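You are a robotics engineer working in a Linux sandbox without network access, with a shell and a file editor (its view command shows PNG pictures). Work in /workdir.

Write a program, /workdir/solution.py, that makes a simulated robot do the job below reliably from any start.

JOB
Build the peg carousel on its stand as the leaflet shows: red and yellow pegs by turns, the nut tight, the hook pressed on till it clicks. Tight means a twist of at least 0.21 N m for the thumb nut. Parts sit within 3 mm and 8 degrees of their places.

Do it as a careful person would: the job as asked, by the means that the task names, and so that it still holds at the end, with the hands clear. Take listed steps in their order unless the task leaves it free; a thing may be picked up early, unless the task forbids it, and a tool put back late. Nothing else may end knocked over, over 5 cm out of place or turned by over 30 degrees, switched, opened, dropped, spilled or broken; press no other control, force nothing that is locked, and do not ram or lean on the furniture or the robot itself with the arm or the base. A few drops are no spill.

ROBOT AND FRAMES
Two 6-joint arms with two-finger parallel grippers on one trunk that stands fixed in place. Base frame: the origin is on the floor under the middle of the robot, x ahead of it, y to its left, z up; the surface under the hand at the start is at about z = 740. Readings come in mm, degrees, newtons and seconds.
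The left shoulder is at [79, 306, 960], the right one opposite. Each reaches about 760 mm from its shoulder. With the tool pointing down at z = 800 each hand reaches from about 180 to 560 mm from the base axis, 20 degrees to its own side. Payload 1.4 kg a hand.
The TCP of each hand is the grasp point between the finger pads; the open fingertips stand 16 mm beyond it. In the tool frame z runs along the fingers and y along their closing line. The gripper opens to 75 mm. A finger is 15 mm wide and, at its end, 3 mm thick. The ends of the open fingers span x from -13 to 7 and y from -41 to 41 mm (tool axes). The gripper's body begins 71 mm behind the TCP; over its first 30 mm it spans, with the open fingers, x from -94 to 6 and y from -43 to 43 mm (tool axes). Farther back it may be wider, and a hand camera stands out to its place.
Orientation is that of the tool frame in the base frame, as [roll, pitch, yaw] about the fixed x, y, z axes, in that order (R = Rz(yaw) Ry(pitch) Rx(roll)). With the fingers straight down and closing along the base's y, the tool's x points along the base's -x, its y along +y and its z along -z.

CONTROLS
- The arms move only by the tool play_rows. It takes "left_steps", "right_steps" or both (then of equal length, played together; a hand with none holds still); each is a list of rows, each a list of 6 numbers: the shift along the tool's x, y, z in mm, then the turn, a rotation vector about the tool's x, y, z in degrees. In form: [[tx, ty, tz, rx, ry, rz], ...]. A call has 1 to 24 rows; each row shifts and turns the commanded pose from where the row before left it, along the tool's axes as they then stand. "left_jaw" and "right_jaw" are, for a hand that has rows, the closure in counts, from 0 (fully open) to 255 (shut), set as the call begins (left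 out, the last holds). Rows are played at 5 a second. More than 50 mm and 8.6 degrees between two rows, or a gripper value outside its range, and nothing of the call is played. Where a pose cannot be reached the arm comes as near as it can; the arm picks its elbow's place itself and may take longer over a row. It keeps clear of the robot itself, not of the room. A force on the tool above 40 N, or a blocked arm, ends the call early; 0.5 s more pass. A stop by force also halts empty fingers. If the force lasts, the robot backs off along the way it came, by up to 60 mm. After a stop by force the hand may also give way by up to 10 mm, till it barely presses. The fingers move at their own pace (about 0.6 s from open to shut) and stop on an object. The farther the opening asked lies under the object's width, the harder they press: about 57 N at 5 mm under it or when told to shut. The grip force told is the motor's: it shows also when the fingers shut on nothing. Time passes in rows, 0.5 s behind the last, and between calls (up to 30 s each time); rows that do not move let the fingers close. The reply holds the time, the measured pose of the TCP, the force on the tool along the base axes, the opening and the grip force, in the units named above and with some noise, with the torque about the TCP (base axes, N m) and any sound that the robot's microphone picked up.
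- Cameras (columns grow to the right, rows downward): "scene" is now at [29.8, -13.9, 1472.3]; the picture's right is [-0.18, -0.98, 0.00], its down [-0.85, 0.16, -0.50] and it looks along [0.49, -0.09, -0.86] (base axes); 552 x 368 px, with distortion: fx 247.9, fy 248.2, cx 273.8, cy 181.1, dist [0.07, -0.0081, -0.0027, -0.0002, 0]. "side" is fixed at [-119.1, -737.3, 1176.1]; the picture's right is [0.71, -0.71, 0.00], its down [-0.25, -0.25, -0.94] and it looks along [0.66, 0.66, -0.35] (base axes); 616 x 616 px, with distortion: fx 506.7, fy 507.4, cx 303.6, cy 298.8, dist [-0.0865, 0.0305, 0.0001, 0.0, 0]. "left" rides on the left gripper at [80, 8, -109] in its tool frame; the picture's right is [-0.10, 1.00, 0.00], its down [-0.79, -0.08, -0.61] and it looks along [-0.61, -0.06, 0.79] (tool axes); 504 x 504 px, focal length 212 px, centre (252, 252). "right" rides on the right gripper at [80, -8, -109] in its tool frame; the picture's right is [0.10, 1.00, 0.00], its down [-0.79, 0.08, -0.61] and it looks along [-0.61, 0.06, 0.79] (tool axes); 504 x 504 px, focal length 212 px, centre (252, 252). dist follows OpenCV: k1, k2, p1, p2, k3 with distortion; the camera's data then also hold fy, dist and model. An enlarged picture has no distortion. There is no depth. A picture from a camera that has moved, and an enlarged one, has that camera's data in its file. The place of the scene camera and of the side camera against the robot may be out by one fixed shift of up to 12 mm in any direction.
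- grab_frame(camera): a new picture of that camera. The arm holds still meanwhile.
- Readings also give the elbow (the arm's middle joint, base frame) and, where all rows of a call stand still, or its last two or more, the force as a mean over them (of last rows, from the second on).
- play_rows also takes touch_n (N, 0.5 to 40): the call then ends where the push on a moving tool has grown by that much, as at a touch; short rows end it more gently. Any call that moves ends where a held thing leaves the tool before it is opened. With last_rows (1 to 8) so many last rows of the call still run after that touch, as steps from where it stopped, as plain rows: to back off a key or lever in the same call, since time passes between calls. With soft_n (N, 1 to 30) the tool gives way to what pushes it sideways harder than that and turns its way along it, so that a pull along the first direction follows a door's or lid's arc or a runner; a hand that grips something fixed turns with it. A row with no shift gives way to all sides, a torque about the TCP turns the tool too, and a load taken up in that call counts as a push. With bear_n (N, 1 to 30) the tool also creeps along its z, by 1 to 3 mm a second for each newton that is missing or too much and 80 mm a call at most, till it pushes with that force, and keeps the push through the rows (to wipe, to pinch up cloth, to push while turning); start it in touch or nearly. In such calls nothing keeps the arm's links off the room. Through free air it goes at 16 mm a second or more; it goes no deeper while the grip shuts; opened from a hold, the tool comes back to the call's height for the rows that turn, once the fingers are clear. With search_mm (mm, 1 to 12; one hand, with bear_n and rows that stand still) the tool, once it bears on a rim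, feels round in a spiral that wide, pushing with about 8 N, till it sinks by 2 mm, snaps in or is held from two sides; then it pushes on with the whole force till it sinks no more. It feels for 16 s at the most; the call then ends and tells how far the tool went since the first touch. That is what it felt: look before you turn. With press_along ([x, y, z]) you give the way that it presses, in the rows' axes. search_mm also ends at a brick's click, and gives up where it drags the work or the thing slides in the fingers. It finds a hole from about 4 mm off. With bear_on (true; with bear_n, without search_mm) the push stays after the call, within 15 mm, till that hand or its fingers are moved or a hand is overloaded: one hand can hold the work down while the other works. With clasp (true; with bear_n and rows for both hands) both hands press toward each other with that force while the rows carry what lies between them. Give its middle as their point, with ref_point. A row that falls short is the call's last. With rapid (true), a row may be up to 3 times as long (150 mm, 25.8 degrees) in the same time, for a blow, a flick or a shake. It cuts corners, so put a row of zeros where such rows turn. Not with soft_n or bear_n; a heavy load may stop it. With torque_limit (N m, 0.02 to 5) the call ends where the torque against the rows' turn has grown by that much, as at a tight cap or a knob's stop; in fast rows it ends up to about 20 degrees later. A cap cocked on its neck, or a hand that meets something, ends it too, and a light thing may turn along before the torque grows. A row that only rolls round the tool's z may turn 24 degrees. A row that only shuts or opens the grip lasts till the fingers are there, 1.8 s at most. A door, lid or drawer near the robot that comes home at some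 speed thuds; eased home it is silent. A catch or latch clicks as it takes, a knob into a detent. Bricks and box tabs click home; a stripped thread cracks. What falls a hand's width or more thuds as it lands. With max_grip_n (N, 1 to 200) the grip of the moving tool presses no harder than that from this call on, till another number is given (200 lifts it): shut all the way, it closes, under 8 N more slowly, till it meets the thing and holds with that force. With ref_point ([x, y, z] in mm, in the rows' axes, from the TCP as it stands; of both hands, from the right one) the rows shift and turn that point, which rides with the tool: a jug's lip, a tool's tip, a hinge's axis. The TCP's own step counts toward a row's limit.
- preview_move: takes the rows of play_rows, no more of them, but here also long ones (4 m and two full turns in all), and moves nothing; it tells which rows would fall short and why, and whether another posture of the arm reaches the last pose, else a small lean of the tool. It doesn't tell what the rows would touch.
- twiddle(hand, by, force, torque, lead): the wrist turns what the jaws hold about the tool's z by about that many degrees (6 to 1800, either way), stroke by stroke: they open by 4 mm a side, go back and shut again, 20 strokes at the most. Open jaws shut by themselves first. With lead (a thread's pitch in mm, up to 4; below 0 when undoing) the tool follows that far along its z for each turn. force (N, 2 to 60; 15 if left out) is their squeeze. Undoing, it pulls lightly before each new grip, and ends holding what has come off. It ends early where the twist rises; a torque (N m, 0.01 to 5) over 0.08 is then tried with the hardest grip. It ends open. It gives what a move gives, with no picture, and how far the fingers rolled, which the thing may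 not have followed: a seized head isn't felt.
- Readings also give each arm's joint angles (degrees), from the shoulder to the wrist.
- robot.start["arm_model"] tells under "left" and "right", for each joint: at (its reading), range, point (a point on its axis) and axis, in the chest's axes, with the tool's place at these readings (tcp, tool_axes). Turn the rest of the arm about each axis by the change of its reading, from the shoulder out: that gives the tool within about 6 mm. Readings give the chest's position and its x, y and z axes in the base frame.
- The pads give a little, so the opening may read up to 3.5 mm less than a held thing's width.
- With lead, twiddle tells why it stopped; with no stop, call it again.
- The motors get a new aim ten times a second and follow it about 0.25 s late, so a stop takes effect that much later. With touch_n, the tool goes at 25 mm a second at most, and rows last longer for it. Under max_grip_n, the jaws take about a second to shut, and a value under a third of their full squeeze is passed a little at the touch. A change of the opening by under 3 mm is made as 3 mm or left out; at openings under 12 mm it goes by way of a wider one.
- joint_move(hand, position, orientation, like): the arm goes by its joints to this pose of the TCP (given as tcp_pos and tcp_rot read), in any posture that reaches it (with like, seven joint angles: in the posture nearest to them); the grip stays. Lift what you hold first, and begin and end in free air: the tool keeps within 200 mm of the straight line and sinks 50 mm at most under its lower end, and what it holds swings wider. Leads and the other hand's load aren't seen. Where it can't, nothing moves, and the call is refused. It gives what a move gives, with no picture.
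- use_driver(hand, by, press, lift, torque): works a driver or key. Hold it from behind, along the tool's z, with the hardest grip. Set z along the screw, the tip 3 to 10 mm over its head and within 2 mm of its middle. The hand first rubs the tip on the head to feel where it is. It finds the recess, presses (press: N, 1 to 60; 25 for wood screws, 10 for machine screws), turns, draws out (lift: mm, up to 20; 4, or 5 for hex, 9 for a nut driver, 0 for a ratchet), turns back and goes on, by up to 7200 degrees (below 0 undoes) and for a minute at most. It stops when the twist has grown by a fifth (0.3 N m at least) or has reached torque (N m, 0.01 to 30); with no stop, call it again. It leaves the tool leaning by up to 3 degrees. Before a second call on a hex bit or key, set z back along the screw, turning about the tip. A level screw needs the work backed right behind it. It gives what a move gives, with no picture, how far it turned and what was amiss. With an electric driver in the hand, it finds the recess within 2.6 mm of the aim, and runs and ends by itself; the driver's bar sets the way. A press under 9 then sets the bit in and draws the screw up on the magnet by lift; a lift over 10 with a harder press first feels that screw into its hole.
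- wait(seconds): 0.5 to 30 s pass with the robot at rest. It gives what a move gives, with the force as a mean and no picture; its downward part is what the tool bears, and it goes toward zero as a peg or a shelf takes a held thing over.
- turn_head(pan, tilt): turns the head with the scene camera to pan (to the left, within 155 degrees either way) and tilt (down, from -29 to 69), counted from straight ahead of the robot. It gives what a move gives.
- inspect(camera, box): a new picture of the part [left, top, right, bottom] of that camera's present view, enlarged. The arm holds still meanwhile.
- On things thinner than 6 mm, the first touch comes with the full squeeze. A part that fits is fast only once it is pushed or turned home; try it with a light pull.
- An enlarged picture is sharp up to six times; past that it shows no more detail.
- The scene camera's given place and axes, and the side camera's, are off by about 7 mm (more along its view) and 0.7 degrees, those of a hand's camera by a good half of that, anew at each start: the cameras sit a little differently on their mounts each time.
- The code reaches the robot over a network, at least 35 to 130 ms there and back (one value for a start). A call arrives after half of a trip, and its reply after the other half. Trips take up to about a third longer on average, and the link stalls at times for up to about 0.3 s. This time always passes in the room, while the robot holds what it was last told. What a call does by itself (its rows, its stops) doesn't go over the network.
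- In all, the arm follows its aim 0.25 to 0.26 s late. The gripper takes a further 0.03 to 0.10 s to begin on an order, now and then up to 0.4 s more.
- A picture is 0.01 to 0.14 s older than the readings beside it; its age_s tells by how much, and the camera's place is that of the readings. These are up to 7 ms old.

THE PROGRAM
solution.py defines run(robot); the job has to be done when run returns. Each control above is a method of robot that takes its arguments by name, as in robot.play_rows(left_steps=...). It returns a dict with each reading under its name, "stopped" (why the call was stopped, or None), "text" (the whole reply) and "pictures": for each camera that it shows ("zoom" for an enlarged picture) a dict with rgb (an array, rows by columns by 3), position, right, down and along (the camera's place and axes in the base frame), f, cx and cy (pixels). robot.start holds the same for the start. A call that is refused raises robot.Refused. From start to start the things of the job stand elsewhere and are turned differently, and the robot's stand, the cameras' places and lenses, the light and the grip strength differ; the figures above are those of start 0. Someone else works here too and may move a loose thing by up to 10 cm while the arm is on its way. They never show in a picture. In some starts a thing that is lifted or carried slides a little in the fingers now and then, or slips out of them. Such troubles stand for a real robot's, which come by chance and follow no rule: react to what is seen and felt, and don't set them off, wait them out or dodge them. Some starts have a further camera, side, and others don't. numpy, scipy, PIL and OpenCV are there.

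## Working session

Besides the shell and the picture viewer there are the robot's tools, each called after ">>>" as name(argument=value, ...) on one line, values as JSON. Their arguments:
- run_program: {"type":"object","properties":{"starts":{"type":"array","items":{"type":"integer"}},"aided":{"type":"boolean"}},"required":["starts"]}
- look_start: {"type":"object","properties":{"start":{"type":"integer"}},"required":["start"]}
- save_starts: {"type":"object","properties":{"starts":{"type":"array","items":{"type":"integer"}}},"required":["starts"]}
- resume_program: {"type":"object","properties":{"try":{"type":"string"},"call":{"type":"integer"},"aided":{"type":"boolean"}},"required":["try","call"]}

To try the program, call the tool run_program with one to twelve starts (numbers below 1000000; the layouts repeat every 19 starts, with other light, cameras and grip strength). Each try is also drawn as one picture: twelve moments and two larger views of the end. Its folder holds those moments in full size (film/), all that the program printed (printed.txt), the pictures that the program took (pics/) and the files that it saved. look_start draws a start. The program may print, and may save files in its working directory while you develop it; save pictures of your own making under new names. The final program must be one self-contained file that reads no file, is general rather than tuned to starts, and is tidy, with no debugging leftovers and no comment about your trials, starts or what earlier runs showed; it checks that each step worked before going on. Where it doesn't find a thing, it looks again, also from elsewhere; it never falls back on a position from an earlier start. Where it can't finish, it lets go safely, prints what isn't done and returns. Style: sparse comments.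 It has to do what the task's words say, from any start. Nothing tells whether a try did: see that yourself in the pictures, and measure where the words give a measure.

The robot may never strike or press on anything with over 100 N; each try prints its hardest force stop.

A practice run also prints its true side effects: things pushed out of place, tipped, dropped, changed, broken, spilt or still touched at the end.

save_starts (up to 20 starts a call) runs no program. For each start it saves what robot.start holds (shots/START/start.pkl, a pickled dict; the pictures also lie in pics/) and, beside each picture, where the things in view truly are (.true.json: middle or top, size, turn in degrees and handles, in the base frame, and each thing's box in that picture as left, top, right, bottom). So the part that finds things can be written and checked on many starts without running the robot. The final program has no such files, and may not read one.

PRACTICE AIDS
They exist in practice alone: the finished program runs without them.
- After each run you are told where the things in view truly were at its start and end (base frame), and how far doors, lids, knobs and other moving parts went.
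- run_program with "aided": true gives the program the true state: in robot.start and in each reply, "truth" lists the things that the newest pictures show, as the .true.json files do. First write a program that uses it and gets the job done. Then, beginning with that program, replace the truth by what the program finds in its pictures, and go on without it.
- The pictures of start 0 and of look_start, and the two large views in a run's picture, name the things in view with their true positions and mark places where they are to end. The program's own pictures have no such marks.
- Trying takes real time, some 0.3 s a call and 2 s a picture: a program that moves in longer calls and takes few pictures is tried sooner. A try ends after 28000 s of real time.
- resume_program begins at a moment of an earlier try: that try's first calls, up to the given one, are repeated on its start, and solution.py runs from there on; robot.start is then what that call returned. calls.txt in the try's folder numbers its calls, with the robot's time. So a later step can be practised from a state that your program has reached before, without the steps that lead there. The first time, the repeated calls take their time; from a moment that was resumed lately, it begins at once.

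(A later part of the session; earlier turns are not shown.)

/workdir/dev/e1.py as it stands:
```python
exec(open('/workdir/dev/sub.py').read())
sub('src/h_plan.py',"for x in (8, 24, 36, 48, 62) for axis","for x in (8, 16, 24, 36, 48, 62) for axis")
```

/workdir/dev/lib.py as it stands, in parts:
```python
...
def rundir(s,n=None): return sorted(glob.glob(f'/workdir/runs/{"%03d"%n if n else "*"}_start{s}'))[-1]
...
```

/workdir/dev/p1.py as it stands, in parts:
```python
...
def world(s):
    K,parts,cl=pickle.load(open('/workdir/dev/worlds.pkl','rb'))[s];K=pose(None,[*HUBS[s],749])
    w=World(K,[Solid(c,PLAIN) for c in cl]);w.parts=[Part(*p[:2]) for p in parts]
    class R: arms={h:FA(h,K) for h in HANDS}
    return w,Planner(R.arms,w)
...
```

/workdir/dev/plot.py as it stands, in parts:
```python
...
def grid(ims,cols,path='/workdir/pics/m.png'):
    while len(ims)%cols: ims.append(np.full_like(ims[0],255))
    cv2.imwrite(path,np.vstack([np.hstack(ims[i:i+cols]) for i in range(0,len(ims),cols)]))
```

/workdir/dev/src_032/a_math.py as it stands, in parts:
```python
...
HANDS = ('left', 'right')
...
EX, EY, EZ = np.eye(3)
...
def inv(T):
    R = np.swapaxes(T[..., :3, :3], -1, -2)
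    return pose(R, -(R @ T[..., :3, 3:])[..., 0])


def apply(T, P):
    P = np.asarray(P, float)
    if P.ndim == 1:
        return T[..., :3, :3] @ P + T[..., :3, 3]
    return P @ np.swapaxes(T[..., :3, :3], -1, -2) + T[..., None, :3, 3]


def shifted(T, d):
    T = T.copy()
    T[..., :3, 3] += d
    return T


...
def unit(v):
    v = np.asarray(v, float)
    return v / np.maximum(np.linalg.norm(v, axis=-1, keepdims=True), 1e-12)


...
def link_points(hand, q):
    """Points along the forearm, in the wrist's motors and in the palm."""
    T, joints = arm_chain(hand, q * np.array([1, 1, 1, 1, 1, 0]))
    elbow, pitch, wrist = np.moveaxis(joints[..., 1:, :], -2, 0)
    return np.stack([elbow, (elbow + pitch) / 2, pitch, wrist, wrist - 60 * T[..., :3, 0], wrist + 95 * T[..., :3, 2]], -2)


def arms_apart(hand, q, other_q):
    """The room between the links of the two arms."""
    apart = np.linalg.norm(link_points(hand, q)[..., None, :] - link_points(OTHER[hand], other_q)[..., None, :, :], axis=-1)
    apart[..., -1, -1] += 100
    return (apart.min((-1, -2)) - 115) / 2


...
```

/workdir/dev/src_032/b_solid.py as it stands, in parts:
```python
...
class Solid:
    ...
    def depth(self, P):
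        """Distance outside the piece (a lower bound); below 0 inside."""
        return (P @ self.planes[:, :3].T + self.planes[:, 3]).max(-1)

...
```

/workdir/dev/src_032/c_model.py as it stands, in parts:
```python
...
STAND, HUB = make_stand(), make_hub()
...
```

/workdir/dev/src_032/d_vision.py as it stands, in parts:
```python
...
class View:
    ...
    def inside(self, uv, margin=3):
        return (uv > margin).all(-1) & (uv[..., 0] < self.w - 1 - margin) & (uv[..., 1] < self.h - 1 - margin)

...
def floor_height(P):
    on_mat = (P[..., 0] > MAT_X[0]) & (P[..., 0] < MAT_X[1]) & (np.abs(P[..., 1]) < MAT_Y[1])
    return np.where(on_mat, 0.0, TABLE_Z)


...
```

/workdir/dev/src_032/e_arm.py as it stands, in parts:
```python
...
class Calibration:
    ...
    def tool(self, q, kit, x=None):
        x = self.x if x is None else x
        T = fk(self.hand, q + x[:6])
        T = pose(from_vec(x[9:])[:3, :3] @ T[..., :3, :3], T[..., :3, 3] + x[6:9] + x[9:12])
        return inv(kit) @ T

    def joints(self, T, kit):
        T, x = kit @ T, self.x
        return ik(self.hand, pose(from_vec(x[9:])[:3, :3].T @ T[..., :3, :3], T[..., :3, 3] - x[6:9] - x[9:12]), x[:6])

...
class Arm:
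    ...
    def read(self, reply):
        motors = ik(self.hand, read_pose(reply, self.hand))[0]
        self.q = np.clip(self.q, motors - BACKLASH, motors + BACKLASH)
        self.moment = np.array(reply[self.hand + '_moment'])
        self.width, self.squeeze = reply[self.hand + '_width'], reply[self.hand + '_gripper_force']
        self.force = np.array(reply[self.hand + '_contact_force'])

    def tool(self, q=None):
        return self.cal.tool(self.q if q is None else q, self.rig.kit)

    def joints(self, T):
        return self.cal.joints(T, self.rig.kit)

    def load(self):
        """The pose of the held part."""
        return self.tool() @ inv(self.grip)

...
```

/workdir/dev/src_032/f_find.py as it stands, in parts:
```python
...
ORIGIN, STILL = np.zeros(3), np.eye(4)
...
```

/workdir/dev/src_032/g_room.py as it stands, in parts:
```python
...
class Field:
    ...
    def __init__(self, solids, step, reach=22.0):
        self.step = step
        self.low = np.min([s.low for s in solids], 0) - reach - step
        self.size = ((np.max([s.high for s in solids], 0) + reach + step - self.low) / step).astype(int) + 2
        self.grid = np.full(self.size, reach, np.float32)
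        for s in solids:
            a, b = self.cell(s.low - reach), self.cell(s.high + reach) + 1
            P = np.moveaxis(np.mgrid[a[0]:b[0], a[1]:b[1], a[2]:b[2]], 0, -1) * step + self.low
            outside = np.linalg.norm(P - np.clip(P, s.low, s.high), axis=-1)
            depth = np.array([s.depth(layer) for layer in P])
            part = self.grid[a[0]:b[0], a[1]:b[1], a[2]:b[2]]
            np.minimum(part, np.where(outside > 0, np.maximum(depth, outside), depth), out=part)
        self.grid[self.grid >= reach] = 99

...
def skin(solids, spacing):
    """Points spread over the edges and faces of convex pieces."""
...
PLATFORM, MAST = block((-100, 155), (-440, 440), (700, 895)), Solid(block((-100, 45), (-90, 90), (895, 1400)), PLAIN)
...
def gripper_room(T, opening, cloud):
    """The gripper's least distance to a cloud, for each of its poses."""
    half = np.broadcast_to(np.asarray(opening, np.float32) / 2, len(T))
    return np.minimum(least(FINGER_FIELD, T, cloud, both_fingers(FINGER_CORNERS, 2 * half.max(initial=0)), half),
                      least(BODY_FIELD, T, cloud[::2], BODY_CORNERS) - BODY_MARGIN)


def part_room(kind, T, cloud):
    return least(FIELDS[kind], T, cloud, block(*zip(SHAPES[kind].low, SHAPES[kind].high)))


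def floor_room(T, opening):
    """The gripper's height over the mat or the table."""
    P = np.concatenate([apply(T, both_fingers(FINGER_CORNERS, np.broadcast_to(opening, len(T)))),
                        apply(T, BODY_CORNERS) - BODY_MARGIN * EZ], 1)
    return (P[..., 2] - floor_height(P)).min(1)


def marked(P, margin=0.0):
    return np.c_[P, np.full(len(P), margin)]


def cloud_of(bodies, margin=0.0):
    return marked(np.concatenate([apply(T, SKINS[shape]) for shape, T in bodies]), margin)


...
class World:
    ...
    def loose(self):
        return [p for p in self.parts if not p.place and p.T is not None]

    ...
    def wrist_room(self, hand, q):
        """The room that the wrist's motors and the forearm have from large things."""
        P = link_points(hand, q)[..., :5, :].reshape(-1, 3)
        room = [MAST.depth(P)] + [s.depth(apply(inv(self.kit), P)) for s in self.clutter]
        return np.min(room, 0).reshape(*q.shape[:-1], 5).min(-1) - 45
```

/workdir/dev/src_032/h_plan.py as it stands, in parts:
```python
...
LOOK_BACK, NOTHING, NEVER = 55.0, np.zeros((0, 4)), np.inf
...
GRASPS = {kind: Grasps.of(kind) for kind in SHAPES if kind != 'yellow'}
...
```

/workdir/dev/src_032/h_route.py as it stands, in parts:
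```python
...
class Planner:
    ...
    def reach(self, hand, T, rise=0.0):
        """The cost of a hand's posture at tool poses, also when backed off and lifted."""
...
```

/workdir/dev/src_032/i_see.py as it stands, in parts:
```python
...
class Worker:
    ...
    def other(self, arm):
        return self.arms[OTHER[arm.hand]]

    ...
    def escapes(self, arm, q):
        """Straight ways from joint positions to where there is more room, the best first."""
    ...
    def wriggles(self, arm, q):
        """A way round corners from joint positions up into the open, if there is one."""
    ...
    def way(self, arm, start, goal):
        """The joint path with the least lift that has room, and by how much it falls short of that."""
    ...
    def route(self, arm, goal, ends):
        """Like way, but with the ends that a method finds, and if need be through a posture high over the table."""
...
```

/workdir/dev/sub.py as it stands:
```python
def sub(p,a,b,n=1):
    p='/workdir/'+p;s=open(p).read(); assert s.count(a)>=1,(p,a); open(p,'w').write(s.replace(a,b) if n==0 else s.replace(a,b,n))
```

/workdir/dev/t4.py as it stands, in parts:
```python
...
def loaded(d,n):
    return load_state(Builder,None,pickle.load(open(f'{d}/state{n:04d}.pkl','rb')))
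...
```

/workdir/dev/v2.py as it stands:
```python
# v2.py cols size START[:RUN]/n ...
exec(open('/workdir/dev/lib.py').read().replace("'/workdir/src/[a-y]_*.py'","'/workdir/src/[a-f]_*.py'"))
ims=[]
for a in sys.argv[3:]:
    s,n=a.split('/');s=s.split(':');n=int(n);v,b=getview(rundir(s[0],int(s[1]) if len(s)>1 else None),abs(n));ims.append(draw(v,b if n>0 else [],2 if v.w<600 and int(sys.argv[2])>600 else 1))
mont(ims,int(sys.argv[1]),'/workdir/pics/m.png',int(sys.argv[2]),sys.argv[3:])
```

View /workdir/pics/m.png

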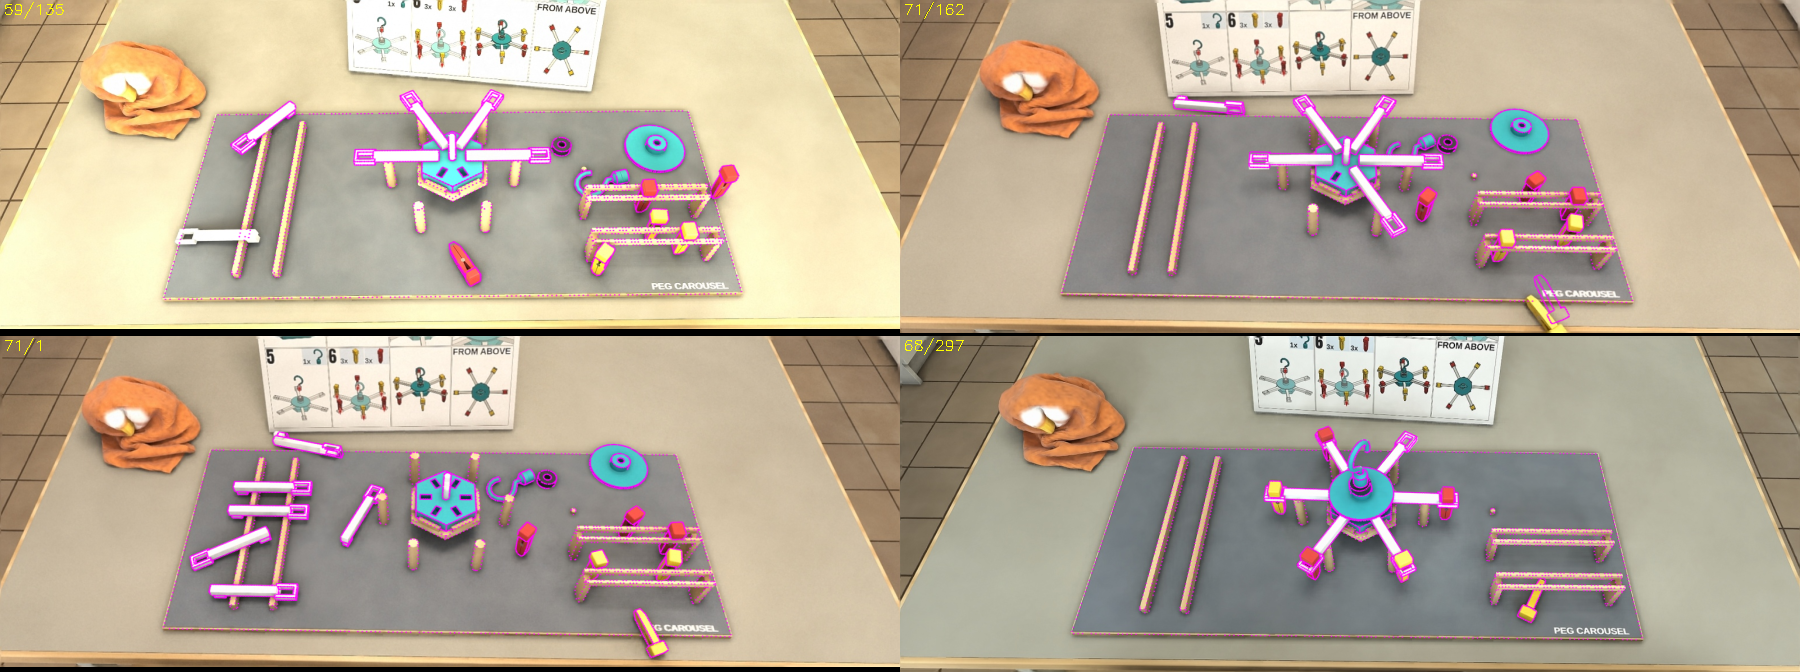

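```bash
cd /workdir; export OMP_NUM_THREADS=1; cat > dev/q13.py <<'EOF'
exec(open('/workdir/dev/t4.py').read().split("if __name__")[0])
w=loaded(rundir('68',32),1111);P=w.planner
arm=w.arms['right'];print(arm.q,arm.tool().round(2),arm.load().round(2),arm.width,sep='\n')
def parts(path):
    T,cloud=arm.tool(path),w.world.cloud();X=T@inv(arm.grip);Pp=apply(X,arm.held.shape.corners)
    return np.array([gripper_room(T,arm.width,cloud),floor_room(T,arm.width),w.world.wrist_room(arm.hand,path),arms_apart(arm.hand,path,w.other(arm).q),part_room(arm.held.kind,X,cloud),(Pp[...,2]-floor_height(Pp)).min(1)]).T
print(parts(arm.q[None]))
for e in w.escapes(arm,arm.q): print('esc',arm.tool(e[-1])[:3,3]-arm.tool()[:3,3],e[-1],parts(e)[-1])
for e in w.wriggles(arm,arm.q): print('wr',arm.tool(e[-1])[:3,3]-arm.tool()[:3,3],e[-1],parts(e)[-1])
for name,d in dict(up=EZ,back=-EX,tool=-arm.tool()[:3,2],bu=unit([-1,0,1])).items():
    q,m=arm.joints(shifted(np.array([arm.tool()]*6),np.arange(6)[:,None]*10*d));print(name,m,parts(q).min(1),parts(q).argmin(1))
for goal in ([6,29,111,53,-61,100],[-10,51,83,42,-32,89]):
    goal=np.array(goal,float)
    for name,(s,p) in dict(way=w.way(arm,arm.q,goal),esc=w.route(arm,goal,w.escapes),wr=w.route(arm,goal,w.wriggles)).items():
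        r=parts(p);n=r.min(1).argmin();print(name,'%.1f'%s,len(p),n,r[n],p[n].round(),parts(goal[None]))
EOF
python3 dev/q13.py
```

```text
[  50.11   21.47  143.03    3.98   24.89 -104.13]
[[   0.78   -0.46    0.42 -172.59]
 [  -0.42   -0.89   -0.19 -208.26]
 [   0.46   -0.03   -0.89   34.57]
 [   0.      0.      0.      1.  ]]
[[   0.06   -0.48   -0.88 -158.45]
 [   0.01   -0.88    0.48 -215.3 ]
 [  -1.     -0.04   -0.05   22.59]
 [   0.      0.      0.      1.  ]]
20.4
[[ 17.53  18.08  23.33 175.35  15.11  13.17]]
esc [0.   6.92 1.04] [  51.1    22.01  141.53    5.43   25.02 -103.03] [ 16.6   19.11  23.31 172.94  14.07  14.21]
esc [ 0.   -6.92  1.04] [  49.08   20.42  144.46    3.09   24.75 -105.28] [ 19.5   19.11  23.35 177.88  14.07  14.21]
up [12.87 12.87 12.87 12.87 12.87 12.87] [13.17  5.15 -4.5  -4.5   0.16 10.1 ] [5 4 4 4 4 4]
back [12.87 14.88 14.59 13.53 12.57 11.71] [ 13.17  13.17   3.09  -7.04 -17.19 -27.35] [5 5 2 2 2 2]
tool [12.87 14.02 15.18 16.35 17.54 18.73] [13.17  6.1  -2.52 -3.82 -1.78  6.95] [5 4 4 4 4 4]
bu [12.87 14.28 15.75 15.3  14.96 14.73] [13.17  7.54  0.98 -1.    1.11  8.1 ] [5 4 4 4 2 2]
way 27.5 53 1 [ 13.58  38.9   24.61 177.16  -4.5   34.22] [  50.   16.  143.    8.   24. -102.] [[ 94.   108.23 149.53 230.16  99.   152.25]]
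esc 23.3 71 2 [ 86.    44.91   0.2  183.8    0.    39.3 ] [  50.    9.  151.    7.   24. -102.] [[ 94.   108.23 149.53 230.16  99.   152.25]]
wr 23.3 94 2 [ 86.    44.91   0.2  183.8    0.    39.3 ] [  50.    9.  151.    7.   24. -102.] [[ 94.   108.23 149.53 230.16  99.   152.25]]
way 24.0 52 33 [  5.33  55.67 148.46 226.66  -1.    36.56] [  8.  23. 116.  35. -15.  32.] [[ 23.3   35.11 173.31 270.25  99.    30.27]]
esc 22.8 53 3 [ 86.    44.87   0.15 187.37   7.5   34.34] [ 49.   9. 152.   8.  24. -99.] [[ 23.3   35.11 173.31 270.25  99.    30.27]]
wr 9.1 74 1 [ 86.    29.12  14.48 180.94   4.78  23.29] [  49.   16.  147.    6.   24. -102.] [[ 23.3   35.11 173.31 270.25  99.    30.27]]
```

```bash
cd /workdir; export OMP_NUM_THREADS=1; grep -n -A14 "def link_points" src/a_math.py; grep -n -A12 "def arms_apart" src/*.py | cut -d- -f3-; cat >> dev/q13.py <<'EOF'
for q in (arm.q,np.array([50.,9,151,7,24,-102])):
    L=link_points('right',q);print(L.round(),MAST.depth(L)-45,[ (s.depth(apply(inv(w.world.kit),L))-45).round() for s in w.world.clutter])
EOF
python3 dev/q13.py | tail -22
```

```text
127:def link_points(hand, q):
128-    """Points along the forearm, in the wrist's motors and in the palm."""
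129-    T, joints = arm_chain(hand, q * np.array([1, 1, 1, 1, 1, 0]))
130-    elbow, pitch, wrist = np.moveaxis(joints[..., 1:, :], -2, 0)
131-    return np.stack([elbow, (elbow + pitch) / 2, pitch, wrist, wrist - 60 * T[..., :3, 0], wrist + 95 * T[..., :3, 2]], -2)
132-
133-
134-def arms_apart(hand, q, other_q):
135-    """The room between the links of the two arms."""
136-    apart = np.linalg.norm(link_points(hand, q)[..., None, :] - link_points(OTHER[hand], other_q)[..., None, :, :], axis=-1)
137-    apart[..., -1, -1] += 100
138-    return (apart.min((-1, -2)) - 115) / 2
139-
140-
141-def fk(hand, q):
src/a_math.py:134:def arms_apart(hand, q, other_q):
    """The room between the links of the two arms."""
    apart = np.linalg.norm(link_points(hand, q)[..., None, :] - link_points(OTHER[hand], other_q)[..., None, :, :], axis=-1)
    apart[..., -1, -1] += 100
    return (apart.min((-1, -2)) - 115) / 2


def fk(hand, q):
    return arm_chain(hand, q)[0]


def ik(hand, T, zero=0.0):
    """Joint readings (elbow up) and the margin in degrees to the nearest limit; below 0 is out of reach."""
up [12.87 12.87 12.87 12.87 12.87 12.87] [13.17  5.15 -4.5  -4.5   0.16 10.1 ] [5 4 4 4 4 4]
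back [12.87 14.88 14.59 13.53 12.57 11.71] [ 13.17  13.17   3.09  -7.04 -17.19 -27.35] [5 5 2 2 2 2]
tool [12.87 14.02 15.18 16.35 17.54 18.73] [13.17  6.1  -2.52 -3.82 -1.78  6.95] [5 4 4 4 4 4]
bu [12.87 14.28 15.75 15.3  14.96 14.73] [13.17  7.54  0.98 -1.    1.11  8.1 ] [5 4 4 4 2 2]
way 27.5 53 1 [ 13.58  38.9   24.61 177.16  -4.5   34.22] [  50.   16.  143.    8.   24. -102.] [[ 94.   108.23 149.53 230.16  99.   152.25]]
esc 23.3 71 2 [ 86.    44.91   0.2  183.8    0.    39.3 ] [  50.    9.  151.    7.   24. -102.] [[ 94.   108.23 149.53 230.16  99.   152.25]]
wr 23.3 94 2 [ 86.    44.91   0.2  183.8    0.    39.3 ] [  50.    9.  151.    7.   24. -102.] [[ 94.   108.23 149.53 230.16  99.   152.25]]
way 24.0 52 33 [  5.33  55.67 148.46 226.66  -1.    36.56] [  8.  23. 116.  35. -15.  32.] [[ 23.3   35.11 173.31 270.25  99.    30.27]]
esc 22.8 53 3 [ 86.    44.87   0.15 187.37   7.5   34.34] [ 49.   9. 152.   8.  24. -99.] [[ 23.3   35.11 173.31 270.25  99.    30.27]]
wr 9.1 74 1 [ 86.    29.12  14.48 180.94   4.78  23.29] [  49.   16.  147.    6.   24. -102.] [[ 23.3   35.11 173.31 270.25  99.    30.27]]
[[ 135. -211. 1206.]
 [ 174. -163. 1096.]
 [ 214. -116.  986.]
 [ 223. -105.  913.]
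 [ 261.  -59.  925.]
 [ 265. -117.  829.]] [ 75.52  84.32 123.85 133.33 171.03 175.05] [array([617., 558., 499., 475., 444., 415.]), array([871., 794., 717., 692., 636., 667.]), array([266., 156.,  46.,  23.,  61.,  65.])]
[[  99. -253. 1221.]
 [ 144. -199. 1116.]
 [ 190. -146. 1011.]
 [ 200. -133.  939.]
 [ 238.  -88.  952.]
 [ 242. -143.  854.]] [118.04  64.35  99.5  110.2  147.78 152.35] [array([652., 589., 526., 501., 470., 441.]), array([928., 843., 759., 732., 677., 705.]), array([281., 176.,  71.,   0.,  38.,  42.])]
```

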